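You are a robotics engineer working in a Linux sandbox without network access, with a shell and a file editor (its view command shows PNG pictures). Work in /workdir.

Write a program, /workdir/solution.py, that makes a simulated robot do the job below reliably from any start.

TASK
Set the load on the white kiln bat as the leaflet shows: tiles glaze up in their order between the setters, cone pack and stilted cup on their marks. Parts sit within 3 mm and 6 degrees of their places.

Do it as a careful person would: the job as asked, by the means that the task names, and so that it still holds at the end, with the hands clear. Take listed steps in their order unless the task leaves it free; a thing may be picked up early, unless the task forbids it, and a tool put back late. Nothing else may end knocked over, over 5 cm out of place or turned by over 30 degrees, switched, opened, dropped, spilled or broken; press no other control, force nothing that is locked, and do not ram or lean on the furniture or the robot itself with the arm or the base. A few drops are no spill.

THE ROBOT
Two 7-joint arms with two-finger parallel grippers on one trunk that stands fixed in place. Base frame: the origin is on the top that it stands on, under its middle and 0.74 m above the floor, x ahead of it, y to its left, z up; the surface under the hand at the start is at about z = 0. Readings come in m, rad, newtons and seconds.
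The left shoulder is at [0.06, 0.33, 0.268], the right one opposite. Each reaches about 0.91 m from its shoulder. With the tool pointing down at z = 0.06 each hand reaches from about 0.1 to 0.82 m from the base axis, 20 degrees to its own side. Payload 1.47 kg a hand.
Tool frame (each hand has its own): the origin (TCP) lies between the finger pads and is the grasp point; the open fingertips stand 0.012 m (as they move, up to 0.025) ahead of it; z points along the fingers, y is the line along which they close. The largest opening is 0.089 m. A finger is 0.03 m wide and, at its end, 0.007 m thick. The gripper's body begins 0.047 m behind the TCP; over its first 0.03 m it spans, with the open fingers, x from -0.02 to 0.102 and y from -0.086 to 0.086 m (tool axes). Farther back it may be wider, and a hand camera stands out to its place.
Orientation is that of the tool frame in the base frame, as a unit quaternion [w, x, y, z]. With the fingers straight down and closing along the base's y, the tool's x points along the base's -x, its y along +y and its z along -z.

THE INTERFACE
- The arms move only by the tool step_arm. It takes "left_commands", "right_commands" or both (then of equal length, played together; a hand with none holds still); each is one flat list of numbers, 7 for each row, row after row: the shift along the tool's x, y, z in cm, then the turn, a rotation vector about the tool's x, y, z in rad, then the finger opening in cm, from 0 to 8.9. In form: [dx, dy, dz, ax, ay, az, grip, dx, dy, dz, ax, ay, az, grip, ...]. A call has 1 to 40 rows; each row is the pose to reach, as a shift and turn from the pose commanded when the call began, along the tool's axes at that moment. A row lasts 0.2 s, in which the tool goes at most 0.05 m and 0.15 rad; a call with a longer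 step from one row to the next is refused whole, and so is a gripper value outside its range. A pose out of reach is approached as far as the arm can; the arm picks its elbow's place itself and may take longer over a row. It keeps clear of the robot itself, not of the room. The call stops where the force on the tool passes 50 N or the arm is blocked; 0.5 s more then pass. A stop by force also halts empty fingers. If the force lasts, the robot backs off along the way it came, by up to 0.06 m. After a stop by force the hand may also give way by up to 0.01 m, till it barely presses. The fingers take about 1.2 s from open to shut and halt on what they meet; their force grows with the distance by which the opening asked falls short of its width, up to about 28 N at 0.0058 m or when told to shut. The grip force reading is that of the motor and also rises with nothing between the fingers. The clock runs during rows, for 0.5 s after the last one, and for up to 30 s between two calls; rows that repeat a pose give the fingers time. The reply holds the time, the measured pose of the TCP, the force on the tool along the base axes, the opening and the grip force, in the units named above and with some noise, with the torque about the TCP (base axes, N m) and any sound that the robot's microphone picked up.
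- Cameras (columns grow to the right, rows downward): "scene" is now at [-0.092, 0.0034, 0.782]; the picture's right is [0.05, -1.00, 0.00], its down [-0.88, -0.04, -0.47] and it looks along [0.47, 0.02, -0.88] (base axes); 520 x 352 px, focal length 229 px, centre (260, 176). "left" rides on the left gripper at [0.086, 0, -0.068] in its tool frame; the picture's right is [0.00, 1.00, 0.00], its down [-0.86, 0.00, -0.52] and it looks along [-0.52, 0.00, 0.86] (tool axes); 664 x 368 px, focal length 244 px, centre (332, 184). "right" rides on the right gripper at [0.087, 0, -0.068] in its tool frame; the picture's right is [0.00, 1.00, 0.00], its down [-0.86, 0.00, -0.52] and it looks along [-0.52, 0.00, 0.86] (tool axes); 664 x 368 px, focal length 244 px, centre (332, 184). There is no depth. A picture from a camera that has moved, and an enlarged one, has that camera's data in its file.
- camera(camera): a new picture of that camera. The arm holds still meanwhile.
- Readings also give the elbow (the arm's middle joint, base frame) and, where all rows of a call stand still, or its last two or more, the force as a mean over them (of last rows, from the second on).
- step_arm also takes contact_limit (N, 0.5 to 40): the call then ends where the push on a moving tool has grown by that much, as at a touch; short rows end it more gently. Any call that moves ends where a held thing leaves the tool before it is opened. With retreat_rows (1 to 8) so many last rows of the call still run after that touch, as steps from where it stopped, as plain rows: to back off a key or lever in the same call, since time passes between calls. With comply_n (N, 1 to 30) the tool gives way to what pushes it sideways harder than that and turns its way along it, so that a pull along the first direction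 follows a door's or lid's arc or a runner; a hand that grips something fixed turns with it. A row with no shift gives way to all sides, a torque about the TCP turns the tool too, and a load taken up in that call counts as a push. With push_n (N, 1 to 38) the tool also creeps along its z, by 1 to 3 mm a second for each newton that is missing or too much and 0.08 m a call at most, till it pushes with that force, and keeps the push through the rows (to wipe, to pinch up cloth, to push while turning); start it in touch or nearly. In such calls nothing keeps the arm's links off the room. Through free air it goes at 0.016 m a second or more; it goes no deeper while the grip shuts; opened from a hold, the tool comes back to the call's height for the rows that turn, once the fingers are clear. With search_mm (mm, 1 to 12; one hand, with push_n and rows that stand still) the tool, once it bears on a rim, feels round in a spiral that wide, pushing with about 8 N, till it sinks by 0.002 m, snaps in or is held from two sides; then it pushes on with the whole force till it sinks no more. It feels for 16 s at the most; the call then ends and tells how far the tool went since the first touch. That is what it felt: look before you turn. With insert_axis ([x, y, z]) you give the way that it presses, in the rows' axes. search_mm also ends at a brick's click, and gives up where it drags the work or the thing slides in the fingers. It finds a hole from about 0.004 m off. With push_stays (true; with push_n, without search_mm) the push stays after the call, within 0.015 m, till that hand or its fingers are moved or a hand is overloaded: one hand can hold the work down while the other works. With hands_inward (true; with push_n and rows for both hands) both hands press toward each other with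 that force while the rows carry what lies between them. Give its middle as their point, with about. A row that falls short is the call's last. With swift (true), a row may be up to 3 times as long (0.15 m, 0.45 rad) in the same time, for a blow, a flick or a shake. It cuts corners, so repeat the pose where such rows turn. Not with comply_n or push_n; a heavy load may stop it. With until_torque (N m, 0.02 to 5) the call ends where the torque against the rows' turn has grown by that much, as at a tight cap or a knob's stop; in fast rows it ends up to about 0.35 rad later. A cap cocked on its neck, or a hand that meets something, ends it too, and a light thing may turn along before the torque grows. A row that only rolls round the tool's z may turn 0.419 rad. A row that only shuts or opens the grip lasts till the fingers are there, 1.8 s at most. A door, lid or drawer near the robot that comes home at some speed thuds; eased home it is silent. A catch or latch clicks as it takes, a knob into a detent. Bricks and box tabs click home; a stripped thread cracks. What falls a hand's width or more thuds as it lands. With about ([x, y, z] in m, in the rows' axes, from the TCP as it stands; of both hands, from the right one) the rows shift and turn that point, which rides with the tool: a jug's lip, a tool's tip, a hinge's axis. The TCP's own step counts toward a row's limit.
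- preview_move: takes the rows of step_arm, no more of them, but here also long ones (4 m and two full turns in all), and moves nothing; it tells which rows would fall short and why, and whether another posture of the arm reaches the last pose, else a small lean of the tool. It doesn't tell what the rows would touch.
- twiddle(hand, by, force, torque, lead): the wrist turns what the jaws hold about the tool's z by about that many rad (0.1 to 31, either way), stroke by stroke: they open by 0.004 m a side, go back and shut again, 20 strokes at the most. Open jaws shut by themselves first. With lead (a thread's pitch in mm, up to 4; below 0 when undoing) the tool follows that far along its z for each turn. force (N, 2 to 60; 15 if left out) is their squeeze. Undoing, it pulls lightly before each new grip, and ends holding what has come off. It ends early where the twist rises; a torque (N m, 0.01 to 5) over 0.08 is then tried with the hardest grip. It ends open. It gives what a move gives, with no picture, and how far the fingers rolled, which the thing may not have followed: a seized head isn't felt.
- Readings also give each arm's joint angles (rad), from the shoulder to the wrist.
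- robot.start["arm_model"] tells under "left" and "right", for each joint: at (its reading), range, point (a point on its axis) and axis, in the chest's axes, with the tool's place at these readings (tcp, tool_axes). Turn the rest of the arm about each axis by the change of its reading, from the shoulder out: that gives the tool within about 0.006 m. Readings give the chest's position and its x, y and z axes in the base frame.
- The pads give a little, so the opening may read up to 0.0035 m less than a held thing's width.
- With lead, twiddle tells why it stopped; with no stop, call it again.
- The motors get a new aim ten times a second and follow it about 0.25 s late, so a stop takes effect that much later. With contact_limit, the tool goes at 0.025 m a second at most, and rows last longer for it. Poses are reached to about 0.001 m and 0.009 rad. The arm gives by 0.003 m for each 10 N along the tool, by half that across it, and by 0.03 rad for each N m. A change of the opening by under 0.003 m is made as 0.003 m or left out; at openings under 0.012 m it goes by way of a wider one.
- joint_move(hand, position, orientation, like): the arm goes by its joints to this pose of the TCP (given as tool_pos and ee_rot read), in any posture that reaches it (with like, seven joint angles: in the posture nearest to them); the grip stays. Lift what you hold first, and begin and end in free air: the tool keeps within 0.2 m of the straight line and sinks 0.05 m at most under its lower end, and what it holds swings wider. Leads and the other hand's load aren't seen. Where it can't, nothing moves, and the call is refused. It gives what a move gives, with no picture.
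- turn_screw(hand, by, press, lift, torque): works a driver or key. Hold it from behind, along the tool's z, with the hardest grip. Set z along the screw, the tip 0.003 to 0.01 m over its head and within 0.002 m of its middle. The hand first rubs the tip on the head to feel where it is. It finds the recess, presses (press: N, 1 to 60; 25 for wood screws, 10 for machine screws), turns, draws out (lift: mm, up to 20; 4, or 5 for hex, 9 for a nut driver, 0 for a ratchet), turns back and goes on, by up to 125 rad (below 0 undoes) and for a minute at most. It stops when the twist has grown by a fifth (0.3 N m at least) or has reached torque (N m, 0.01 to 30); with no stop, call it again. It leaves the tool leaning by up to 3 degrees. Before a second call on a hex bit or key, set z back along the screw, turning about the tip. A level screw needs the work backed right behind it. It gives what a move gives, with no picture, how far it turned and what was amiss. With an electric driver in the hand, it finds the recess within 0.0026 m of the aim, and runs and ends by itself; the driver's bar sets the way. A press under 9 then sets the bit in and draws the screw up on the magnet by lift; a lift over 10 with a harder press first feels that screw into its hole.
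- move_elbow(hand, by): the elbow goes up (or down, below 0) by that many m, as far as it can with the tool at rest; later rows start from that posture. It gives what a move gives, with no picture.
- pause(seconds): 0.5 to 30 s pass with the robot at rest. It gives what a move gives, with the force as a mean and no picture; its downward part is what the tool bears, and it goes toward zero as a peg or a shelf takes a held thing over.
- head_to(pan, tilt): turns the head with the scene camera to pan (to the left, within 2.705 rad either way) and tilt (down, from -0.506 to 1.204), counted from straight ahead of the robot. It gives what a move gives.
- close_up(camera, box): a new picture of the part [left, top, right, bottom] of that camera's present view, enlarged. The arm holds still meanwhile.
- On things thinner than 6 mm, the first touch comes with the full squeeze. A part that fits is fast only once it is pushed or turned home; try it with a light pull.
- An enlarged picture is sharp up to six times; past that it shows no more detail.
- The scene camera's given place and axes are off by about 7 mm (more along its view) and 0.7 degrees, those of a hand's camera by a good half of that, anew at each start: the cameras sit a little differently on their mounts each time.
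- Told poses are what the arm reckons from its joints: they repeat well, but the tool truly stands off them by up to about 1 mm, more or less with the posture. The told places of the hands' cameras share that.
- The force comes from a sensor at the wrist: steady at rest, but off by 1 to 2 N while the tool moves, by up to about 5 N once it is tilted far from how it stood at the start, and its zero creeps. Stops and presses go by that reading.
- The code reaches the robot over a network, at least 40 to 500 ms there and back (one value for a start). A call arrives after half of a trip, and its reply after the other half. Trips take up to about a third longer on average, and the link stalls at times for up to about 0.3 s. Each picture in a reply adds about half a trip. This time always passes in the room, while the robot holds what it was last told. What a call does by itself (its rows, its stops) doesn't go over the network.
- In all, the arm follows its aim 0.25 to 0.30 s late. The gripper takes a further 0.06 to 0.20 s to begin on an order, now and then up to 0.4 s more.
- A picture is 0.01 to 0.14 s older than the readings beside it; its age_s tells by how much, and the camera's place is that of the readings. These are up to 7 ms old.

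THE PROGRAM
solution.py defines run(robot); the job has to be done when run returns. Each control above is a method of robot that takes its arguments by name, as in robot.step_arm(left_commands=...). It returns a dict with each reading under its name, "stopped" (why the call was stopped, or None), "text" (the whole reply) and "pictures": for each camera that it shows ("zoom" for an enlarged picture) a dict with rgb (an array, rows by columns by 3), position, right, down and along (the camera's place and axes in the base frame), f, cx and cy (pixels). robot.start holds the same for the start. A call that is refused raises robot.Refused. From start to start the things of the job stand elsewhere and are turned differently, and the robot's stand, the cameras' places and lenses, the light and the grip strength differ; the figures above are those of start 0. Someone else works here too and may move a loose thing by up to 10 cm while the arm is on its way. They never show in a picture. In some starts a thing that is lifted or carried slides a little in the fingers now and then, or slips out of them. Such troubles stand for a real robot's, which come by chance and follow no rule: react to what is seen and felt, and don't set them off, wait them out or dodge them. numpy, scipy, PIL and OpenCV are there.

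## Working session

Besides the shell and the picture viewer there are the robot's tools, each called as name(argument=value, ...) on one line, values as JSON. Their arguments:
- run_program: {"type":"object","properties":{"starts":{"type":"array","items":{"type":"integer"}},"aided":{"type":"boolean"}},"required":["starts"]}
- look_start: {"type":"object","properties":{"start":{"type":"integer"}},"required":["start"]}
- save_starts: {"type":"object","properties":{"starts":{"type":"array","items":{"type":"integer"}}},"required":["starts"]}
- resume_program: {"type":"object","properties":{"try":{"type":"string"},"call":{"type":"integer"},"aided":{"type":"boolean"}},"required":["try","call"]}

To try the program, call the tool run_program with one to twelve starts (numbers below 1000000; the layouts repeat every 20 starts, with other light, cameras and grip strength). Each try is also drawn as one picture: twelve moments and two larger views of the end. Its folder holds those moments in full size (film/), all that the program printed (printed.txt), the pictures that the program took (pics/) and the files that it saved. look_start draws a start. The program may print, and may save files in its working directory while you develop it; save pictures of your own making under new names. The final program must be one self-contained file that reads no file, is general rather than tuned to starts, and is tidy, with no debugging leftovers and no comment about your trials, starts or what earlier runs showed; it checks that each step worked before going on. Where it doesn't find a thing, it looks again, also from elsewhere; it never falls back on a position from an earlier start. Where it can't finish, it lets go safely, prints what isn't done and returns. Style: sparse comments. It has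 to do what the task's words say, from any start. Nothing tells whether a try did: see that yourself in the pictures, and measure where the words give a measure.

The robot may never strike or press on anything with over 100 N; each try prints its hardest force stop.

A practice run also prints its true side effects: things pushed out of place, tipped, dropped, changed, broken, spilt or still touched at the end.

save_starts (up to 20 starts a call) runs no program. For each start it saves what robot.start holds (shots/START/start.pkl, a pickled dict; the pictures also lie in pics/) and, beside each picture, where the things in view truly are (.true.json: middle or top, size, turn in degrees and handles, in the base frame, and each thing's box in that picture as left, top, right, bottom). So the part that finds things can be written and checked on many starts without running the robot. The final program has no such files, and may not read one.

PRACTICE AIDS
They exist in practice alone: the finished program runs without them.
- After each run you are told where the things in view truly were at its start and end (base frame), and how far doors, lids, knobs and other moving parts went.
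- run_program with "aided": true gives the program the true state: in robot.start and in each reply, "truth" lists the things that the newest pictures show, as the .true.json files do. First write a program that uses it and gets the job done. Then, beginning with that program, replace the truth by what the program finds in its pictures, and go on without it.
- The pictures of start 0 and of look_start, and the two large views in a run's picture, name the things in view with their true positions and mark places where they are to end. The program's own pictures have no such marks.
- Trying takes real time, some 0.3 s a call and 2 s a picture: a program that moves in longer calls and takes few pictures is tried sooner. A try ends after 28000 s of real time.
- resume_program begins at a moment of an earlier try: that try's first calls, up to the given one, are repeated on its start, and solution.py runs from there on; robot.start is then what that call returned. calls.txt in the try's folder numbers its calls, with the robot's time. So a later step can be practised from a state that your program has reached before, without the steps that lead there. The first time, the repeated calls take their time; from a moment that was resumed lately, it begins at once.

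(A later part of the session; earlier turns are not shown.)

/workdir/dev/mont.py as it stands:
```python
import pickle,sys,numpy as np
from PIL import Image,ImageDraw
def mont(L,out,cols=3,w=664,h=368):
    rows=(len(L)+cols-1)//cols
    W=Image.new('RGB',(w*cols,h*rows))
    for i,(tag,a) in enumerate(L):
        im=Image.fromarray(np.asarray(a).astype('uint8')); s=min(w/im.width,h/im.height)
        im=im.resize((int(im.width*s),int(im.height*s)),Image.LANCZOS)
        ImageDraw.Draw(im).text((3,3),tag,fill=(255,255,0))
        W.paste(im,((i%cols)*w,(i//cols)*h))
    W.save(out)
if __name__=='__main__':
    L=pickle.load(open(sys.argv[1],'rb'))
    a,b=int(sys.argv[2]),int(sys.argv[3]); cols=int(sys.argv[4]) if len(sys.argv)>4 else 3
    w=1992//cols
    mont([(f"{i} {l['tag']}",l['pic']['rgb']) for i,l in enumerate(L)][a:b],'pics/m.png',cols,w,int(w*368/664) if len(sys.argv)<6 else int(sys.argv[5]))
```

```bash
cd /workdir && cat dev/p5_job.py
```

```text
# ---------------------------------------------------------------- the job

HOVER = 35 * MM
SURE = 0.5
TOLERANCE = 1.8 * MM, 3.5 * DEG


class Mishap(Exception):
    """Something went wrong that another attempt may put right."""


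class Stuck(Exception):
    """The job cannot go on."""


class Thing:
    def __init__(self, part, pose):
        self.part, self.pose = part, pose
        self.seat = None  # its pose on the bat, once it is set

    @property
    def boxes(self):
        return posed(self.pose, self.part.boxes)

    @property
    def corners(self):
        return apply(self.pose, self.part.corners)


class Step:
    def __init__(self, part, x, y, z):
        self.part, self.place = part, flat(x * MM, y * MM, z)
        self.thing, self.done = None, False

    def error(self, seat):
        """Distance and angle by which this pose on the bat misses the place."""
        off = inv(self.place) @ seat
        turn = abs(wrap(yaw_of(off), 2 * np.pi / self.part.fold)) if self.part.fold else 0
        return norm(off[:3, 3]), np.hypot(turn, tilt_of(off))


class Plan:
    """The arm, its tool's pose in the part's frame, and the part's symmetric turns at both ends."""

    def __init__(self, cost, arm, grasp, opening, at_pick, at_goal):
        self.cost, self.arm, self.grasp, self.opening = cost, arm, grasp, opening
        self.at_pick, self.at_goal = at_pick, at_goal


def steps_for(order):
    steps = []
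    for tier, glaze in enumerate(order):
        if tier:
            steps.append(Step(SETTER, STACK_X, 0, (tier - 1) * TIER))
        steps.append(Step(TILES[glaze], STACK_X, 0, tier * TIER))
    return steps + [Step(CONES, *CONES_AT, 0), Step(STILT, *CUP_AT, 0), Step(CUP, *CUP_AT, STILT_HEIGHT)]


def grasps(part):
    """Tool poses in the part's frame, each with what it costs."""
    for heading in (0, np.pi)[:1 + part.fold % 2]:
        for lean in (0, 0.25, -0.25):
            tip = frame(part.hold + (0, 0, 0.015 * abs(lean)))
            yield tip @ hand_pose(0, 0, 0, heading, lean) @ frame((0, 0, -tip_reach(part.width))), 12 * abs(lean)


def strain(arm, T):
    """How awkward this pose is for the arm."""
    r = arm.polar(T @ frame((0, 0, -0.27)))[0]
    wrist = abs(arm.polar(T)[2])
    if not 0.17 < r < 0.70 or wrist > 2.85:
        return np.inf
    return (max(0.25 - r, 0) / 0.025) ** 2 + (max(r - 0.55, 0) / 0.08) ** 2 + (max(wrist - 2.0, 0) / 0.5) ** 2


class Job:
    def __init__(self, robot):
        self.robot = robot
        self.scene = Camera(robot, 'scene')
        self.arms = [Arm(robot, 'left'), Arm(robot, 'right')]
        self.bat = self.leaflet = None
        self.things, self.steps = [], []
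        self.vacated, self.failures = [], []
        self.held = self.last_seen = None

    # ------------------------------------------------------------ what is known

    def others(self, thing=None):
        return [t for t in self.things + [self.bat] if t not in (thing, None)]

    def boxes(self, but=None):
        return [b for t in self.others(but) for b in t.boxes]

    def blinds(self, thing):
        """What may hide the thing: all that reaches above its top's level or its foot."""
        return [b for t in self.others(thing) if t is not self.bat and apart(t.pose, thing.pose) < 0.25
                for b in t.boxes]

    def leaflet_boxes(self):
        return [] if self.leaflet is None else posed(self.leaflet, LEAFLET)

    def loose(self, part=None):
        return [t for t in self.things if t.seat is None and part in (None, t.part)]

    def missing(self):
        wanted = [step.part for step in self.steps]
        for thing in self.things:
            wanted.remove(thing.part)
        return wanted

    def heights(self, part):
        """Where the part's origin may lie: on its usual supports, on the bat, on the stack or the table."""
        stilts = part.rest[-1] - BOARD_TOP
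        tops = [t.pose[2, 3] + TIER for t in self.things if t.part is SETTER and t.seat is not None]
        return list(part.rest) + [z + stilts for z in [BAT_TOP, 0] + tops[-1:]]

    def move_bat(self, T):
        self.bat.pose = T
        for thing in self.things:
            if thing.seat is not None:
                thing.pose = T @ thing.seat

    def is_free(self, part, T, but=None):
        """No known thing stands where this one is thought to be."""
        core = apply(T, part.cloud[::7])
        return clearance(core, self.leaflet_boxes()) > 0 and all(
            apart(T, t.pose) > 0.3 * (part.radius + t.part.radius) or abs(T[2, 3] - t.pose[2, 3]) > 0.03
            for t in self.others(but) if t is not self.bat)

    # ------------------------------------------------------------ moving about

    def travel(self, arm, goal):
        """Takes the hand to the goal over everything; a load is kept as low as is safe."""
        load = self.held
        cloud = hand_cloud(load.part.width if load else round(max(arm.opening, arm.gap), 2))[::2]
        margin, step = (12 * MM, 0.016) if load else (25 * MM, 0.03)
        if load:
            cloud = np.vstack([cloud, apply(inv(self.grip), load.part.cloud)])
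        boxes = [b for t in self.others(load) for b in posed(t.pose, [t.part.bounds])]
        boxes += self.leaflet_boxes() + [box(-2000, 2000, -2000, 2000, 0, RAIL_TOP / MM)]
        path = arm.sweep(goal, step)
        z = np.array([T[2, 3] + rise_needed(apply(T, cloud), boxes, margin) for T in path])
        z = np.maximum(z, np.maximum(np.r_[z[1:], 0], np.r_[0, z[:-1]]))
        z = np.minimum(np.maximum.accumulate(z), np.maximum.accumulate(z[::-1])[::-1])
        z = (z - 0.018 * abs(np.subtract.outer(*[np.arange(len(z))] * 2))).max(1)
        path = [lifted(T, height - T[2, 3]) for T, height in zip(path, z)]
        path = line(arm.aim, lifted(arm.aim, max(z[0] - arm.aim[2, 3], 0)), step) + path
        self.expect(arm, arm.play(path + line(path[-1], goal, step) + [goal]))

    def expect(self, arm, stopped):
        """Raises if the load has gone or the move was cut short."""
        if self.held and arm.gap < self.held.part.width - 5 * MM:
            lost, self.held = self.held, None
            lost.pose = arm.pose @ inv(self.grip)
            self.forget(lost)
            raise Mishap('it slipped out of the fingers')
        if stopped:
            raise Mishap(f'the {arm.name} arm stopped: {stopped}')

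    def forget(self, thing):
        self.things.remove(thing)
        self.last_seen = thing.pose
        for step in self.steps:
            if step.thing is thing:
                step.thing, step.done = None, False

    def park(self, arm):
        if not arm.parked:
            self.travel(arm, arm.parking())
            arm.parked = True

    def use(self, arm):
        for other in self.arms:
            if other is not arm:
                self.park(other)

    def view_over(self, T, height):
        """A hand camera's picture of the place from that height."""
        poses = [(arm, hand_pose(T[0, 3], T[1, 3], height, arm.polar(T)[1] + turn) @ frame((-0.03, 0, 0)))
                 for arm in self.arms for turn in (-1.6, 0, 1.6, -2.4, 2.4)]
        arm, pose = min(poses, key=lambda option: strain(*option) + option[0].parked + 100 * rise_needed(
            apply(option[1], hand_cloud(OPEN)), self.leaflet_boxes(), 0.03))
        if strain(arm, pose) == np.inf:
            return None
        self.use(arm)
        self.travel(arm, pose)
        return arm.whole()

    # ------------------------------------------------------------ looking

    def find_bat_and_leaflet(self):
        order = None
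        for head in (None, (0, 0.95), (0.4, 1.05), (-0.4, 1.05)):
            if head:
                self.robot.head_to(pan=head[0], tilt=head[1])
            for rough, _ in search(self.scene.whole(), BAT, BAT_TOP, (0.1, 0.65, -0.55, 0.55), 3):
                if not self.bat:
                    view = self.scene.around(frame(rough[:3, 3])[:3, 3] + grid((-170, 170), (-170, 170), (0,)))
                    for T, sure in detect(view, BAT, near(rough, 0.06), BAT.rest, ANY_HEIGHT)[:1]:
                        if sure > SURE:
                            self.bat, self.bat_in_scene = Thing(BAT, levelled(T, BAT_TOP)), (view.told, T)
            for aside in (0, 0.25, -0.25) if self.bat else ():
                zone = self.bat.pose[:3, 3] + (0, aside, 0) + grid((180, 480), (-300, 300), (0, 220))
                order, self.leaflet = read_leaflet(self.scene.around(zone)) or (None, None)
                if order:
                    return order
        raise Stuck('the leaflet could not be read' if self.bat else 'the kiln bat was not found')

    def sight_bat(self, view, give=LEVEL):
        """The bat's pose as this picture shows it, or None."""
        blinds = self.blinds(self.bat)
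        T, quality = fit(view, BAT, self.bat.pose, give, 8 * MM, blinds)
        if quality < 0.7:
            T, quality = best([(T, quality)] + detect(view, BAT, near(T, 0.13), BAT.rest, give, blinds))
        return T if quality > SURE else None

    def calibrate(self, arm):
        self.use(arm)
        for _ in range(3):
            shots = []
            for wrist, height, lean in ((1.9, 0.17, 0), (0, 0.2, 0.35), (0, 0.15, 0), (-1.9, 0.16, 0)):
                x, y = self.bat.pose[:2, 3]
                over = hand_pose(x, y, height, arm.polar(self.bat.pose)[1] - arm.side * wrist)
                self.travel(arm, over @ frame((0.1 * lean - 0.035, 0, 0), rot((0, lean, 0))))
                view = arm.around(self.bat.corners) if shots else arm.whole()
                T = self.sight_bat(view, LOOSE)
                if T is not None:
                    shots.append((view, T))
                    self.move_bat(levelled(T, BAT_TOP))
            if len(shots) == 4:
                fix, bat, misfit = calibrate(shots)
                if misfit < 5:
                    arm.fix = fix
                    return self.move_bat(levelled(bat, BAT_TOP))
        raise Stuck(f'the {arm.name} camera could not be checked against the bat')

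    def align_scene(self):
        told, seen = self.bat_in_scene
        if apart(seen, self.bat.pose) < 0.04 and abs(wrap(yaw_of(seen) - yaw_of(self.bat.pose))) < 3 * DEG:
            shift = self.bat.pose @ inv(seen)
            self.scene.fix = inv(told) @ shift @ told
            self.leaflet = levelled(shift @ self.leaflet, 0)

    def outlooks(self, spot):
        """Groups of (picture, area), first of the spot, then of all the work top, then from the hands."""
        middle = self.bat.pose
        for height in (0.17, 0.26) if spot is not None else ():
            view = self.view_over(spot, max(height, spot[2, 3] + 0.08))
            if view:
                yield [(view, near(spot, 0.18))]
        for arm in self.arms:
            self.park(arm)
        windows = [frame(middle[:3, 3] + (0.05, aside, 0)) for aside in (-0.27, 0, 0.27)]
        yield [(self.scene.around(apply(W, grid((-200, 200), (-200, 200), (0,)))), near(W, 0.22)) for W in windows]
        for ahead, aside in itertools.product((0.03, 0.14, -0.05), (0.2, -0.2, 0)):
            spot = frame(middle[:3, 3] + (ahead, aside, 0))
            view = self.view_over(spot, 0.24)
            if view:
                yield [(view, near(spot, 0.24))]

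    def hunt(self, spot=None):
        """Looks for the missing parts until all are found or there is nowhere left to look."""
        for group in self.outlooks(spot):
            for part in dict.fromkeys(self.missing()):
                heights = part.rest if spot is None else self.heights(part)
                found = [pair for view, area in group for pair in detect(view, part, area, heights, count=4)]
                for T, sure in sorted(found, key=lambda pair: -pair[1]):
                    if sure > SURE and part in self.missing() and self.is_free(part, T):
                        self.things.append(Thing(part, T))
            if not self.missing():
                return

    def refresh(self, view, things):
        """Follows those of the things that the picture shows elsewhere."""
        for thing in things:
            if not view.shows(view.project(thing.pose[:3, 3]), 10) or view.pixel(thing.pose) > 1.5 * MM:
                continue
            blinds = self.blinds(thing)
            T, quality = fit(view, thing.part, thing.pose, reach=8 * MM, blinds=blinds)
            if quality < 0.7:
                found = detect(view, thing.part, near(thing.pose, 0.13), thing.part.rest, blinds=blinds)
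                T, quality = best([(T, quality)] + [(T, sure) for T, sure in found if self.is_free(thing.part, T, thing)])
            if quality > 0.65 and apart(T, thing.pose) > 2 * MM:
                thing.pose = T

    def measure(self, arm, thing):
        """Looks closely at the thing from where the hand is; forgets it if it is not there."""
        view, blinds = arm.around(thing.corners), self.blinds(thing)
        heights = [thing.pose[2, 3]] + self.heights(thing.part)
        T, quality = settle(view, thing.part, thing.pose, heights, blinds)
        if quality < 0.7:
            for rough, _ in detect(view, thing.part, near(thing.pose, 0.03), heights[:1], blinds=blinds)[:1]:
                T, quality = best([(T, quality), settle(view, thing.part, rough, heights, blinds)])
        if quality < SURE:
            self.forget(thing)
            raise Mishap('it is not where it was')
        thing.pose = T

    # ------------------------------------------------------------ planning

    def stations(self, thing, pose):
        """For each grasp, the part's turns at this pose that leave the hand room, with opening and cost."""
        part = thing.part
        boxes = [(B, half) for B, half in self.boxes(thing) + self.leaflet_boxes()
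                 if B[2, 3] + half[2] > pose[2, 3] + MM and apart(B, pose) - norm(half[:2]) < 0.15]
        table = []
        for grasp, _ in grasps(part):
            table.append([])
            for turn in part.turns():
                tool = pose @ turn @ grasp
                for spare, cost in ((16 * MM, 0), (9 * MM, 3)):
                    room = clearance(apply(tool, hand_cloud(part.width + spare)), boxes)
                    if room > 1.5 * MM:
                        crowding = (max(10 * MM - room, 0) / (4 * MM)) ** 2
                        table[-1].append((turn, tool, part.width + spare, cost + crowding))
                        break
        return table

    def plan(self, thing, start, goal):
        """The easiest way to take the thing from start to goal in one grasp, or None."""
        plans = []
        for (grasp, price), picks, puts in zip(grasps(thing.part), self.stations(thing, start), self.stations(thing, goal)):
            for arm in self.arms:
                ends = [(turn, tool, opening, cost + strain(arm, tool)) for turn, tool, opening, cost in puts]
                for at_pick, pick, opening, cost in picks:
                    cost += price + strain(arm, pick) + 0.5 * arm.parked
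                    cost += 0.3 * abs(arm.polar(pick)[2] - arm.polar(arm.aim)[2])
                    cost += 6 * sum(a is arm and norm(untwist(inv(T) @ pick)) < 0.15 for a, T in self.failures)
                    for at_goal, put, release, more in ends:
                        turning = abs((arm.polar(put) - arm.polar(pick))[1:].sum())
                        plans.append(Plan(cost + more + 0.4 * turning, arm, grasp, (opening, release), at_pick, at_goal))
        return min((p for p in plans if p.cost < np.inf), key=lambda p: p.cost, default=None)

    def spots(self, thing):
        """Free places on the board at which the thing could be put down."""
        own = [thing.pose] if abs(thing.pose[2, 3] - thing.part.rest[-1]) < MM else []
        for T in own + self.vacated:
            for yaw in np.arange(0, 2 * np.pi / (thing.part.fold or 12), np.pi / 4):
                spot = flat(T[0, 3], T[1, 3], thing.part.rest[-1], yaw)
                if clearance(apply(spot, thing.part.cloud), self.boxes(thing)) > 8 * MM:
                    yield spot

    def detour(self, thing, goal):
        """A (thing, spot) whose moving makes the step possible: a turn of the thing, or a neighbour's removal."""
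        blocking = [t for t in self.loose() if t is not thing and clearance(apply(goal, thing.part.cloud), t.boxes) < 3 * MM]
        routes = []
        for spot in () if blocking else self.spots(thing):
            first = self.plan(thing, thing.pose, spot)
            second = first and self.plan(thing, spot, goal)
            if second:
                routes.append((first.cost + second.cost, thing, spot))
        neighbours = sorted((t for t in self.loose() if t is not thing),
                            key=lambda t: min(apart(t.pose, thing.pose), apart(t.pose, goal)) - t.part.radius)
        for other in () if routes else blocking or neighbours[:2]:
            for spot in self.spots(other):
                plan = min(apart(spot, thing.pose), apart(spot, goal)) > 0.13 and self.plan(other, other.pose, spot)
                if plan:
                    routes.append((plan.cost, other, spot))
            if routes:
                break
        if not routes:
            raise Stuck(f'no hand can take the {thing.part.name} to its place')
        return min(routes, key=lambda route: route[0])[1:]

    # ------------------------------------------------------------ handling

    def approach(self, thing, goal):
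        """Brings a hand over the thing and finds it exactly; gives the plan, or None if there is none."""
        plan = self.plan(thing, thing.pose, goal)
        for _ in range(4):
            if not plan:
                return None
            arm, tool = plan.arm, thing.pose @ plan.at_pick @ plan.grasp
            self.use(arm)
            self.trying = arm, tool
            arm.opening = plan.opening[0]
            self.travel(arm, lifted(tool, max(0.06, thing.part.height + 0.015)))
            self.refresh(arm.whole(), self.loose())
            if apart(thing.pose @ plan.grasp, tool) < 0.03:
                self.measure(arm, thing)
            plan = self.plan(thing, thing.pose, goal)
            if plan and plan.arm is arm:
                change = untwist(inv(tool) @ thing.pose @ plan.at_pick @ plan.grasp)
                if norm(change[:3]) < 0.015 and norm(change[3:]) < 0.3:
                    return plan
        raise Mishap('it does not keep still')

    def pick(self, thing, plan):
        arm, part = plan.arm, thing.part
        thing.pose = thing.pose @ plan.at_pick
        tool = thing.pose @ plan.grasp
        arm.opening = plan.opening[0]
        above = lifted(tool, arm.aim[2, 3] - tool[2, 3])
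        self.expect(arm, arm.play(line(arm.aim, above, 5 * MM) + line(above, tool, 5 * MM) + [tool], contact_limit=5))
        arm.jaws(part.width - 8 * MM)
        if abs(arm.gap - part.width) > 4 * MM:
            raise Mishap('the fingers did not close on it')
        view = arm.around(thing.corners)
        T, quality = fit(view, part, thing.pose, LEVEL if tilt_of(thing.pose) < DEG else LOOSE)
        if quality < 0.35 or apart(T, thing.pose) > 8 * MM:
            raise Mishap('it does not sit rightly in the fingers')
        if abs(T[2, 3] - part.rest[-1]) < MM and part not in TILES.values():
            self.vacated.append(T)
        self.held, self.holder, self.grip, self.origin = thing, arm, inv(T) @ arm.pose, T
        self.bias = inv(fit(view, part, T, GRIPPED)[0]) @ T
        thing.seat = None
        self.expect(arm, arm.move(lifted(arm.aim, 0.02), 8 * MM))

    def regauge(self, arm):
        """Measures again how the load sits in the fingers, as it may have slid."""
        part, T = self.held.part, arm.pose @ inv(self.grip)
        view = arm.around(apply(T, part.corners))
        free, quality = fit(view, part, T, GRIPPED)
        if quality < 0.7:
            pads = arm.pose @ frame((0, 0, tip_reach(part.width) - 8 * MM))
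            guesses = [pads @ frame((x, 0, z), rot((0, a, 0))) @ inv(pads) @ T
                       for x in (-6 * MM, 0, 6 * MM) for z in (0, 6 * MM) for a in (-0.2, 0, 0.2)]
            free, quality = best([(free, quality)] + [fit(view, part, guess, GRIPPED) for guess in guesses])
        if quality > 0.4:
            free = free @ self.bias
            sagged, _ = fit(view, part, lifted(T, free[2, 3] - T[2, 3]), SAGGED)
            beyond = untwist(inv(sagged) @ free)
            self.grip = inv(sagged if norm(beyond[:3]) < 2 * MM and norm(beyond[3:]) < 2 * DEG else free) @ arm.pose
        self.held.pose = arm.pose @ inv(self.grip)

    def sight_place(self, view, step):
        """Where the step's part has to go, from its support as this picture shows it."""
        below = [s.thing for s in self.steps if s.part is SETTER and s.done and step.place[0, 3] < 0][-1:]
        for support in below:
            T, quality = fit(view, SETTER, support.pose, blinds=self.held.boxes)
            if quality > SURE:
                self.move_bat(levelled(T @ inv(support.seat), BAT_TOP))
                off = inv(support.seat) @ step.place
                shift = np.clip(off[:2, 3], -0.6 * MM, 0.6 * MM)
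                turn = np.clip(wrap(yaw_of(off), np.pi), -0.4 * DEG, 0.4 * DEG)
                return T @ flat(*shift, TIER, yaw_of(off) - wrap(yaw_of(off), np.pi) + turn)
        T = self.sight_bat(view)
        if T is None:
            raise Mishap('the bat is not where it was')
        self.move_bat(T)
        return T @ step.place

    def lower(self, arm, goal):
        """Lowers the load till it touches; gives how far above the goal that was."""
        tool = goal @ self.grip
        stopped = arm.move(lifted(tool, 12 * MM), 5 * MM, contact_limit=4)
        stopped = stopped or arm.move(lifted(tool, -6 * MM), 2 * MM, contact_limit=3)
        self.expect(arm, None)
        return arm.pose[2, 3] - tool[2, 3] if stopped else None

    def release(self, arm, opening):
        thing, self.held = self.held, None
        thing.pose = arm.pose @ inv(self.grip)
        arm.jaws(opening)
        self.expect(arm, arm.move(lifted(arm.aim, max(0.06, thing.part.height + 0.015)), 0.012))
        return thing

    def put(self, plan, goal, step=None):
        arm = plan.arm
        for _ in range(7):
            hover = lifted(goal @ plan.at_goal @ self.grip, HOVER)
            self.travel(arm, hover)
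            self.regauge(arm)
            if step:
                goal = self.sight_place(arm.whole(), step)
            change = untwist(inv(hover) @ lifted(goal @ plan.at_goal @ self.grip, HOVER))
            if norm(change[:3]) > 4 * MM or norm(change[3:]) > 3 * DEG:
                continue
            height = self.lower(arm, goal @ plan.at_goal)
            if height is not None and height < 1.8 * MM:
                self.release(arm, plan.opening[1]).pose = goal @ plan.at_goal
                return
            self.expect(arm, arm.move(lifted(arm.aim, 0.02), 8 * MM))
        raise Mishap('it does not settle on its place')

    def inspect(self, arm, step):
        """Measures the step's part on the bat; done only if it is well within the tolerance."""
        view = arm.whole()
        T = self.sight_bat(view)
        self.measure(arm, step.thing)
        if T is not None:
            self.move_bat(T)
        seat = inv(self.bat.pose) @ step.thing.pose
        self.refresh(view, [t for t in self.loose() if t is not step.thing])
        step.done = all(np.less(step.error(seat), TOLERANCE))
        step.thing.seat = seat if step.done else None
        if not step.done:
            raise Mishap('it sits {:.1f} mm and {:.1f} degrees off'.format(*np.divide(step.error(seat), (MM, DEG))))

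    def attempt(self, step):
        if not self.loose(step.part):
            raise Stuck(f'the {step.part.name} was not found')
        goal = self.bat.pose @ step.place
        thing = step.thing = step.thing or min(self.loose(step.part), key=lambda t: apart(t.pose, goal))
        covered = clearance(apply(goal, step.part.cloud), [b for t in self.loose() if t is not thing for b in t.boxes]) < 3 * MM
        plan = not covered and self.approach(thing, goal)
        if plan:
            self.pick(thing, plan)
            self.put(plan, goal, step)
            self.inspect(plan.arm, step)
        else:
            thing, spot = self.detour(thing, goal)
            plan = self.approach(thing, spot)
            if plan:
                self.pick(thing, plan)
                self.put(plan, spot)

    def recover(self):
        """Empties the hand and takes it up, clear of the work."""
        if self.held:
            arm = self.holder
            spot = next(self.spots(self.held), self.origin) if apart(self.origin, self.bat.pose) < 0.1 else self.origin
            self.travel(arm, lifted(spot @ self.grip, 0.015))
            self.lower(arm, spot)
            self.release(arm, self.held.part.width + 12 * MM)
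        for arm in self.arms:
            if not arm.parked:
                if arm.opening < arm.gap - MM or self.last_seen is not None:
                    arm.jaws(min(arm.gap + 14 * MM, OPEN))
                if arm.aim[2, 3] < 0.2:
                    arm.move(lifted(arm.aim, 0.06), 0.012)

    def do(self):
        for arm in self.arms:
            self.park(arm)
        self.steps = steps_for(self.find_bat_and_leaflet())
        for arm in self.arms:
            self.calibrate(arm)
        self.align_scene()
        self.hunt()
        for step in self.steps:
            for _ in range(8):
                self.trying = self.last_seen = None
                try:
                    self.attempt(step)
                except Mishap as mishap:
                    print(f'{step.part.name}: {mishap}')
                    if self.trying and 'stopped' in str(mishap):
                        self.failures.append(self.trying)
                    self.recover()
                    if self.last_seen is not None:
                        self.hunt(self.last_seen)
                if step.done:
                    break
            else:
                raise Stuck(f'the {step.part.name} could not be set')


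def run(robot):
    job = Job(robot)
    try:
        job.do()
        print('The load is set.')
    except (Stuck, Mishap, robot.Refused) as trouble:
        print(f'Stopped: {trouble}.')
        print('Not done:', ', '.join(step.part.name for step in job.steps if not step.done) or 'the whole load')
        job.recover()
    for arm in job.arms:
        job.park(arm)
```

```bash
cd /workdir && cat dev/x_log.py dev/dbg.py dev/kin.py dev/t9.py; ls runs; cat lay.txt | head -60
```

```text
# ---- development logging
import pickle, time, traceback
_LOG=open('log.txt','w'); _REC=[]; _ST=dict(call=0,t=0.0,depth=0,truth=None,job=None)
def _say(*a):
    print(f"[{_ST['call']:3d} {_ST['t']:6.1f}]"+'  '*_ST['depth'],*a,file=_LOG,flush=True)
def _show(T): return 'None' if T is None else f"({T[0,3]*1e3:.1f},{T[1,3]*1e3:.1f},{T[2,3]*1e3:.1f} y{yaw_of(T)/DEG:.1f} t{np.arccos(min(1,abs(T[2,2])))/DEG:.1f})"
def _v(T): return str(np.round(untwist(T)*[1e3,1e3,1e3,57.3,57.3,57.3],1).tolist())
class _Robot:
    def __init__(s,r): s._r=r; s.start=r.start; s.Refused=r.Refused; s._seen={}
    def __getattr__(s,n):
        f=getattr(s._r,n)
        def g(**k):
            _ST['call']+=1
            r=f(**k); _ST['t']=r.get('time_s',_ST['t'])
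            for p in (r.get('pictures') or {}).values(): p['call']=_ST['call']
            tx=r.get('text','')
            for ln in tx.split('\n'):
                if 'sound' in ln.lower() or 'heard' in ln.lower(): _say('SOUND',ln[:200])
            if r.get('truth'): _ST['truth']=r['truth']; _REC.append(('truth',_ST['call'],r['truth']))
            return r
        return g
_V=View.__init__
def _vi(s,pic,*a,**k): _V(s,pic,*a,**k); s.call=pic.get('call',0)
View.__init__=_vi
_fit=fit
def fit(view,part,T,give=LEVEL,reach=5*MM,blinds=()):
    R=_fit(view,part,T,give,reach,blinds)
    _REC.append(('fit',view.call,part.name,view.T,view.blinds+list(blinds),T,np.array(give),reach,R))
    return R
_play=Arm.play
def _p(s,poses,**o):
    why=_play(s,poses,**o)
    _say(f"{s.name[0]} {len(poses)}r->{_show(poses[-1])} lag{_v(inv(poses[-1])@s.pose)} gap{s.gap*1e3:.1f} F{np.round(s.read('force'),1).tolist()}",o or '',('STOP '+str(why)[:90]) if why else '', np.round(s.read('joint angles'),1).tolist() if len(poses)>14 or why else '')
    return why
Arm.play=_p
def _arg(a):
    if isinstance(a,Thing): return a.part.name+_show(a.pose)
    if isinstance(a,Step): return a.part.name+' step'
    if isinstance(a,Arm): return a.name
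    if isinstance(a,Plan): return f"plan({a.arm.name} c{a.cost:.1f} G{_show(a.grasp)} o{np.round(np.array(a.opening)*1e3)} {yaw_of(a.at_pick)/DEG:.0f}->{yaw_of(a.at_goal)/DEG:.0f})"
    if isinstance(a,np.ndarray) and a.shape==(4,4): return _show(a)
    if isinstance(a,View): return f'pic{a.call}'
    if isinstance(a,(list,tuple)): return '['+' '.join(map(_arg,a))+']'
    if isinstance(a,float): return f'{a:.4f}'
    return str(a)
def _trace(name,after=None,enter=True):
    f=getattr(Job,name)
    def g(s,*a,**k):
        _ST['job']=s
        if enter: _say('>',name,*map(_arg,a))
        pre=dict(grip=getattr(s,'grip',None),n=len(_REC),poses={id(t):t.pose for t in s.things}); t0=time.process_time()
        _ST['depth']+=1
        try: r=f(s,*a,**k)
        except Exception as e:
            _ST['depth']-=1; _say('!',name,repr(e)[:200]); raise
        _ST['depth']-=1
        x=after(s,a,r,pre) if after else ''
        if r is not None or x: _say('<',name,_arg(r) if r is not None else '',x,f'cpu{time.process_time()-t0:.1f}' if time.process_time()-t0>1 else '')
        return r
    setattr(Job,name,g)
def _qs(pre): return 'q'+','.join(f'{r[-1][1]:.2f}' for r in _REC[pre['n']:] if r[0]=='fit')[:60]
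def _tr(thing):
    c=[t for t in (_ST['truth'] or []) if thing.part.name.split()[0] in t['name'].replace('tile setter','setter').replace('three point ','') and ('unfired tile' in t['name'])==(thing.part in TILES.values()) and 'load' not in t['name']]
    if not c: return ''
    t=min(c,key=lambda t:norm(np.array(t['centre'])-thing.pose[:3,3])); return f" TRUE{np.round(np.array(t['centre'])*1e3).astype(int).tolist()} y{t.get('yaw')} t{t.get('tilt')}"
_trace('find_bat_and_leaflet',lambda s,a,r,p:_arg(s.bat)+' leaf'+_show(s.leaflet))
_trace('calibrate',lambda s,a,r,p:_v(a[0].fix)+_arg(s.bat)+_qs(p))
_trace('align_scene',lambda s,a,r,p:_v(s.scene.fix)+_show(s.leaflet),False)
_trace('hunt',lambda s,a,r,p:_arg(s.loose())+' missing '+str([m.name for m in s.missing()]))
_trace('refresh',lambda s,a,r,p:' '.join(f"{_arg(t)}+{apart(t.pose,p['poses'][id(t)])*1e3:.0f}" for t in a[1] if apart(t.pose,p['poses'][id(t)])>.004),False)
_trace('measure',lambda s,a,r,p:_arg(a[1])+_qs(p)+_tr(a[1]),False)
_trace('sight_bat',lambda s,a,r,p:_qs(p),False)
_trace('sight_place',lambda s,a,r,p:_qs(p),False)
_trace('regauge',lambda s,a,r,p:_qs(p)+' free'+_v(inv(a[0].pose@inv(p['grip']))@[r for r in _REC[p['n']:] if r[0]=='fit'][0][-1][0]@s.bias)+' used'+_v(p['grip']@inv(s.grip))+_show(s.held.pose)+_tr(s.held),False)
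_trace('approach'); _trace('detour'); _trace('recover'); _trace('lower',enter=False); _trace('attempt')
_trace('pick',lambda s,a,r,p:_qs(p)+' grip'+_v(a[1].grasp@inv(s.grip))+' bias'+_v(s.bias),False)
_trace('inspect',lambda s,a,r,p:'SEAT '+a[1].part.name+_show(a[1].thing.seat)+' err %.1fmm %.1fdeg'%tuple(np.divide(a[1].error(a[1].thing.seat),(MM,DEG))),False)
_run=run
def run(robot):
    t0=time.time()
    try: _run(_Robot(robot))
    except Exception: print(traceback.format_exc()[-1500:])
    print(f"calls {_ST['call']} sim {_ST['t']:.0f}s real {time.time()-t0:.0f}s")
    pickle.dump(_REC,open('rec.pkl','wb'))
import sys,pickle,json,glob,os,time
sys.path.insert(0,'/workdir/dev')
exec(''.join(open(f).read() for f in sorted(glob.glob('/workdir/dev/p[0-9]_*.py'))))
from mont import mont
np.set_printoptions(precision=2,suppress=True,linewidth=200)
def show(T): return f"({T[0,3]*1e3:.1f},{T[1,3]*1e3:.1f},{T[2,3]*1e3:.1f}) yaw {yaw_of(T)/DEG:.1f} tilt {tilt_of(T)/DEG:.1f}"
def draw(view,part,T,blinds=(),im=None,s=2):
    if im is None: im=cv2.resize(np.clip(view.rgb,0,255).astype('uint8'),None,fx=s,fy=s,interpolation=cv2.INTER_CUBIC)
    tight=max(0.45*MM/view.pixel(T),1.0)
    f=match(view,part,T,2*tight,blinds,False)
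    if not f: return im
    P,n,e,sure,main=f; uv=view.project(apply(T,P)); r=((uv-e)*n).sum(1)
    for a,rr,su in zip(uv,r,sure):
        cv2.circle(im,(int(a[0]*s*16-8),int(a[1]*s*16-8)),20,(0,255,0) if abs(rr)<tight and su>.3 else (255,0,0),-1,cv2.LINE_AA,4)
    return im
def partof(n):
    if 'bat' in n: return BAT
    if 'setter' in n: return SETTER
    if 'unfired tile' in n: return TILES[n.split()[0]]
    if 'cone' in n: return CONES
    if 'stilt' in n: return STILT
    if 'cup' in n: return CUP
def truepose(t):
    p=partof(t['name'])
    if p is None: return None,None
    z=t['foot_top_z'][0]+{BAT:0.016,SETTER:0.006}.get(p,0)
    T=flat(t['centre'][0],t['centre'][1],z,t['yaw']*DEG)
    if p is STILT: T=T@frame((0,-0.004,0))
    return p,T
def loadpic(path):
    from PIL import Image
    d=json.load(open(path[:-4]+'.json')); d['rgb']=np.array(Image.open(path).convert('RGB')); return d
ALL={p.name:p for p in [BAT,SETTER,CONES,STILT,CUP,*TILES.values()]}
class Run:
    def __init__(s,d):
        s.d=d=glob.glob(f'/workdir/runs/{d}*')[0]; s.rec=pickle.load(open(d+'/rec.pkl','rb'))
        s.files=sorted(f for f in glob.glob(d+'/pics/*.png') if not os.path.basename(f).startswith('000'))
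        calls=[l for l in open(d+'/calls.txt') if l.strip()]
        s.piccalls=[i+1 for i,l in enumerate([l for l in calls if l.strip()[0].isdigit()]) if 'camera' in l or 'close_up' in l]
        s.fits=[r for r in s.rec if r[0]=='fit']
    def pic(s,call): return loadpic(s.files[s.piccalls.index(call)])
    def view(s,r):
        v=View(s.pic(r[1])); v.T=r[3]; v.blinds=r[4]; return v
    def at(s,call,name=None): return [r for r in s.fits if r[1]==call and (name is None or name in r[2])]
    def truth(s,call): return [r for r in s.rec if r[0]=='truth' and r[1]<=call][-1][2]
def crop(im,view,part,T,s=2,pad=20):
    uv=view.project(apply(T,part.corners))*s; lo=np.maximum(uv.min(0).astype(int)-pad,0); hi=uv.max(0).astype(int)+pad
    return im[lo[1]:hi[1],lo[0]:hi[0]]
import numpy as np, pickle
from scipy.spatial.transform import Rotation as Ro
def rot(v):
    t=np.linalg.norm(v)
    if t<1e-12: return np.eye(3)
    k=np.asarray(v)/t; K=np.array([[0,-k[2],k[1]],[k[2],0,-k[0]],[-k[1],k[0],0]])
    return np.eye(3)+np.sin(t)*K+(1-np.cos(t))*K@K
class Chain:
    def __init__(s,start,h):
        m=start['arm_model'][h]; c=np.array(start['chest position'])
        s.at=np.array(m['at']); s.lim=np.array(m['range']); s.pt=np.array(m['point'])+c
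        s.ax=np.array(m['axis']); s.ax/=np.linalg.norm(s.ax,axis=1)[:,None]
        s.tcp=np.array(m['tcp'])+c; s.R=np.array(m['tool_axes']).T
    def fk(s,q):
        R=np.eye(3); t=np.zeros(3); P=[];A=[]
        for i in range(7):
            P.append(R@s.pt[i]+t); A.append(R@s.ax[i])
            Q=rot(s.ax[i]*(q[i]-s.at[i])); t=t+R@(s.pt[i]-Q@s.pt[i]); R=R@Q
        return R@s.tcp+t,R@s.R,np.array(P),np.array(A)
if __name__=='__main__':
    np.set_printoptions(precision=3,suppress=True)
    for st in (0,10,18):
      d=pickle.load(open(f'shots/{st}/start.pkl','rb'))
      for h in('left','right'):
        c=Chain(d,h); print(st,h,c.at, d[h+'_ee_rot'])
        if st==0:
          for q in ([0]*7,[0,0,0,1.57,0,1.57,0],[0.5,0,0,1.57,0,1.57,0],[0,0.3,0,1.57,0,1.57,0.3]):
            p,R,P,A=c.fk(np.array(q)); print(h,q,p,R.round(2).tolist(),P.round(3).tolist())
exec(open('/workdir/dev/dbg.py').read())
for s in (18,7,4):
    D=pickle.load(open(f'runs/006_start{s}/log.pkl','rb'))
    for l in D['log']:
        if l['tag'].startswith('scene'):
            r=read_leaflet(View(l['pic'])); print(s,l['tag'],r and (r[0],show(r[1])))
# planner on all layouts
class R: pass
for s in range(20):
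    r=R(); r.start=pickle.load(open(f'shots/{s}/start.pkl','rb')); j=Job(r)
    for a in j.arms: a.aim=a.parking(); a.parked=True
    for t in json.load(open(f'shots/{s}/pics/000_scene.true.json'))['things']:
        p,T=truepose(t)
        if p is BAT: j.bat=Thing(p,T)
        elif p: j.things.append(Thing(p,T))
        elif 'leaflet' in t['name']: j.leaflet=flat(*t['centre'][:2],0,(t['yaw']+90)*DEG)@frame((-.0965,0,0))
    j.steps=steps_for(GLAZES); out=[]; t0=time.time()
    for st in j.steps:
        g=j.bat.pose@st.place; th=min(j.loose(st.part),key=lambda t:apart(t.pose,g)); p=j.plan(th,th.pose,g)
        if not p:
            t2,sp=j.detour(th,g); out.append(f'DETOUR {t2.part.name}{show(sp)}'); t2.pose=sp; p=j.plan(th,th.pose,g)
        out.append(f"{st.part.name[:3]}:{p.arm.name[0]}{p.cost:.0f}"+('L' if tilt_of(p.grasp@POINT_DOWN)>.1 else '')+('n' if min(p.opening)<st.part.width+.01 else '')+f"@{yaw_of(p.at_goal@p.grasp)/DEG:.0f}")
        if st.part not in TILES.values(): j.vacated.append(th.pose)
        th.seat=st.place; th.pose=g; st.done=True; st.thing=th
    print(s,' '.join(out),round(time.time()-t0,1))
002_start1
003_start0
004_start0
005_start0
006_start18
006_start4
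006_start7
007_start0
008_start0
008_start14
008_start17
008_start18
--- 0
   test kiln bat [0.257, 0.033, 0.022] [0.25, 0.136, 0.019] -92.0 0 [0.012, 0.031]
   blue unfired tile [0.393, -0.091, 0.026] [0.05, 0.05, 0.012] -92.0 0 [0.02, 0.032]
   tile setter [0.248, 0.274, 0.035] [0.109, 0.091, 0.045] -88.0 0 [0.012, 0.057]
   yellow unfired tile [0.395, -0.011, 0.026] [0.05, 0.05, 0.012] -92.0 0 [0.02, 0.032]
   tile setter [0.389, 0.292, 0.035] [0.109, 0.091, 0.045] -177.0 0 [0.012, 0.057]
   green unfired tile [0.4, 0.149, 0.026] [0.05, 0.05, 0.012] -92.0 0 [0.02, 0.032]
   tile setter [0.234, -0.206, 0.035] [0.109, 0.091, 0.045] -87.0 0 [0.012, 0.057]
   pink unfired tile [0.398, 0.069, 0.026] [0.05, 0.05, 0.012] -92.0 0 [0.02, 0.032]
   witness cone pack [0.401, -0.176, 0.041] [0.056, 0.022, 0.058] -92.0 0 [0.012, 0.07]
   three point stilt [0.332, -0.174, 0.02] [0.051, 0.044, 0.015] -92.0 0 [0.012, 0.027]
   teal unfired cup [0.375, -0.26, 0.036] [0.054, 0.051, 0.048] -92.0 0 [0.012, 0.06]
   kiln load ware board [0.309, 0.032, 0.01] [0.68, 0.26, 0.02] -92.0 0 [0.0, 0.02]
   kiln load leaflet [0.581, 0.011, 0.133] [0.42, 0.193, 0.265] -89.0 0 [0.0, 0.265]
   teal t-shirt [0.268, -0.465, 0.035] None None None None
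--- 1
   test kiln bat [0.249, 0.021, 0.022] [0.25, 0.136, 0.019] -84.0 0 [0.012, 0.031]
   blue unfired tile [0.401, -0.083, 0.026] [0.05, 0.05, 0.012] -84.0 0 [0.02, 0.032]
   tile setter [0.208, 0.258, 0.035] [0.109, 0.091, 0.045] -80.0 0 [0.012, 0.057]
   yellow unfired tile [0.393, -0.004, 0.026] [0.05, 0.05, 0.012] -84.0 0 [0.02, 0.032]
   tile setter [0.336, 0.282, 0.035] [0.109, 0.091, 0.045] -90.0 0 [0.012, 0.057]
   green unfired tile [0.376, 0.155, 0.026] [0.05, 0.05, 0.012] -84.0 0 [0.02, 0.032]
   tile setter [0.259, -0.219, 0.035] [0.109, 0.091, 0.045] -79.0 0 [0.012, 0.057]
   pink unfired tile [0.384, 0.076, 0.026] [0.05, 0.05, 0.012] -84.0 0 [0.02, 0.032]
   witness cone pack [0.421, -0.167, 0.041] [0.056, 0.022, 0.058] -84.0 0 [0.012, 0.07]
   three point stilt [0.352, -0.174, 0.02] [0.051, 0.044, 0.015] -84.0 0 [0.012, 0.027]
   teal unfired cup [0.407, -0.254, 0.036] [0.054, 0.051, 0.048] -84.0 0 [0.012, 0.06]
   kiln load leaflet [0.59, 0.046, 0.133] [0.42, 0.193, 0.265] -91.0 0 [0.0, 0.265]
   kiln load ware board [0.301, 0.027, 0.01] [0.68, 0.26, 0.02] -84.0 0 [0.0, 0.02]
   teal t-shirt [0.268, -0.465, 0.035] None None None None
--- 2
   test kiln bat [0.312, 0.121, 0.022] [0.25, 0.136, 0.019] -90.0 0 [0.012, 0.031]
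   blue unfired tile [0.452, 0.002, 0.026] [0.05, 0.05, 0.012] -90.0 0 [0.02, 0.032]
   tile setter [0.294, 0.361, 0.035] [0.109, 0.091, 0.045] -86.0 0 [0.012, 0.057]
   yellow unfired tile [0.452, 0.082, 0.026] [0.05, 0.05, 0.012] -90.0 0 [0.02, 0.032]
   tile setter [0.424, 0.372, 0.035] [0.109, 0.091, 0.045] -96.0 0 [0.012, 0.057]
   green unfired tile [0.451, 0.242, 0.026] [0.05, 0.05, 0.012] -90.0 0 [0.02, 0.032]
   tile setter [0.297, -0.119, 0.035] [0.109, 0.091, 0.045] -85.0 0 [0.012, 0.057]
   pink unfired tile [0.451, 0.162, 0.026] [0.05, 0.05, 0.012] -90.0 0 [0.02, 0.032]
   witness cone pack [0.463, -0.083, 0.041] [0.056, 0.022, 0.058] -90.0 0 [0.012, 0.07]
   three point stilt [0.396, -0.085, 0.02] [0.051, 0.044, 0.015] 60.0 0 [0.012, 0.027]
   teal unfired cup [0.437, -0.186, 0.036] [0.054, 0.051, 0.048] 8.0 0 [0.012, 0.06]
   kiln load ware board [0.364, 0.121, 0.01] [0.68, 0.26, 0.02] -90.0 0 [0.0, 0.02]
   kiln load leaflet [0.637, 0.158, 0.133] [0.42, 0.193, 0.265] -92.0 0 [0.0, 0.265]
   teal t-shirt [0.318, -0.365, 0.035] None None None None
--- 3
   test kiln bat [0.301, 0.021, 0.022] [0.25, 0.136, 0.019] -91.0 0 [0.012, 0.031]
   blue unfired tile [0.439, -0.101, 0.026] [0.05, 0.05, 0.012] -91.0 0 [0.02, 0.032]
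   tile setter [0.289, 0.261, 0.035] [0.109, 0.091, 0.045] -87.0 0 [0.012, 0.057]
   yellow unfired tile [0.441, -0.021, 0.026] [0.05, 0.05, 0.012] -91.0 0 [0.02, 0.032]
   tile setter [0.429, 0.31, 0.035] [0.109, 0.091, 0.045] 24.0 0 [0.012, 0.057]
   green unfired tile [0.443, 0.139, 0.026] [0.05, 0.05, 0.012] -91.0 0 [0.02, 0.032]
   tile setter [0.282, -0.218, 0.035] [0.109, 0.091, 0.045] -86.0 0 [0.012, 0.057]
   pink unfired tile [0.442, 0.059, 0.026] [0.05, 0.05, 0.012] -91.0 0 [0.02, 0.032]
   witness cone pack [0.443, -0.171, 0.041] [0.056, 0.022, 0.058] -78.0 0 [0.012, 0.07]
   three point stilt [0.379, -0.185, 0.02] [0.051, 0.044, 0.015] -91.0 0 [0.012, 0.027]
   teal unfired cup [0.424, -0.271, 0.036] [0.054, 0.051, 0.048] -91.0 0 [0.012, 0.06]
   kiln load leaflet [0.625, 0.018, 0.133] [0.42, 0.193, 0.265] -92.0 0 [0.0, 0.265]
   kiln load ware board [0.353, 0.02, 0.01] [0.68, 0.26, 0.02] -91.0 0 [0.0, 0.02]
   teal t-shirt [0.318, -0.465, 0.035] None None None None
```

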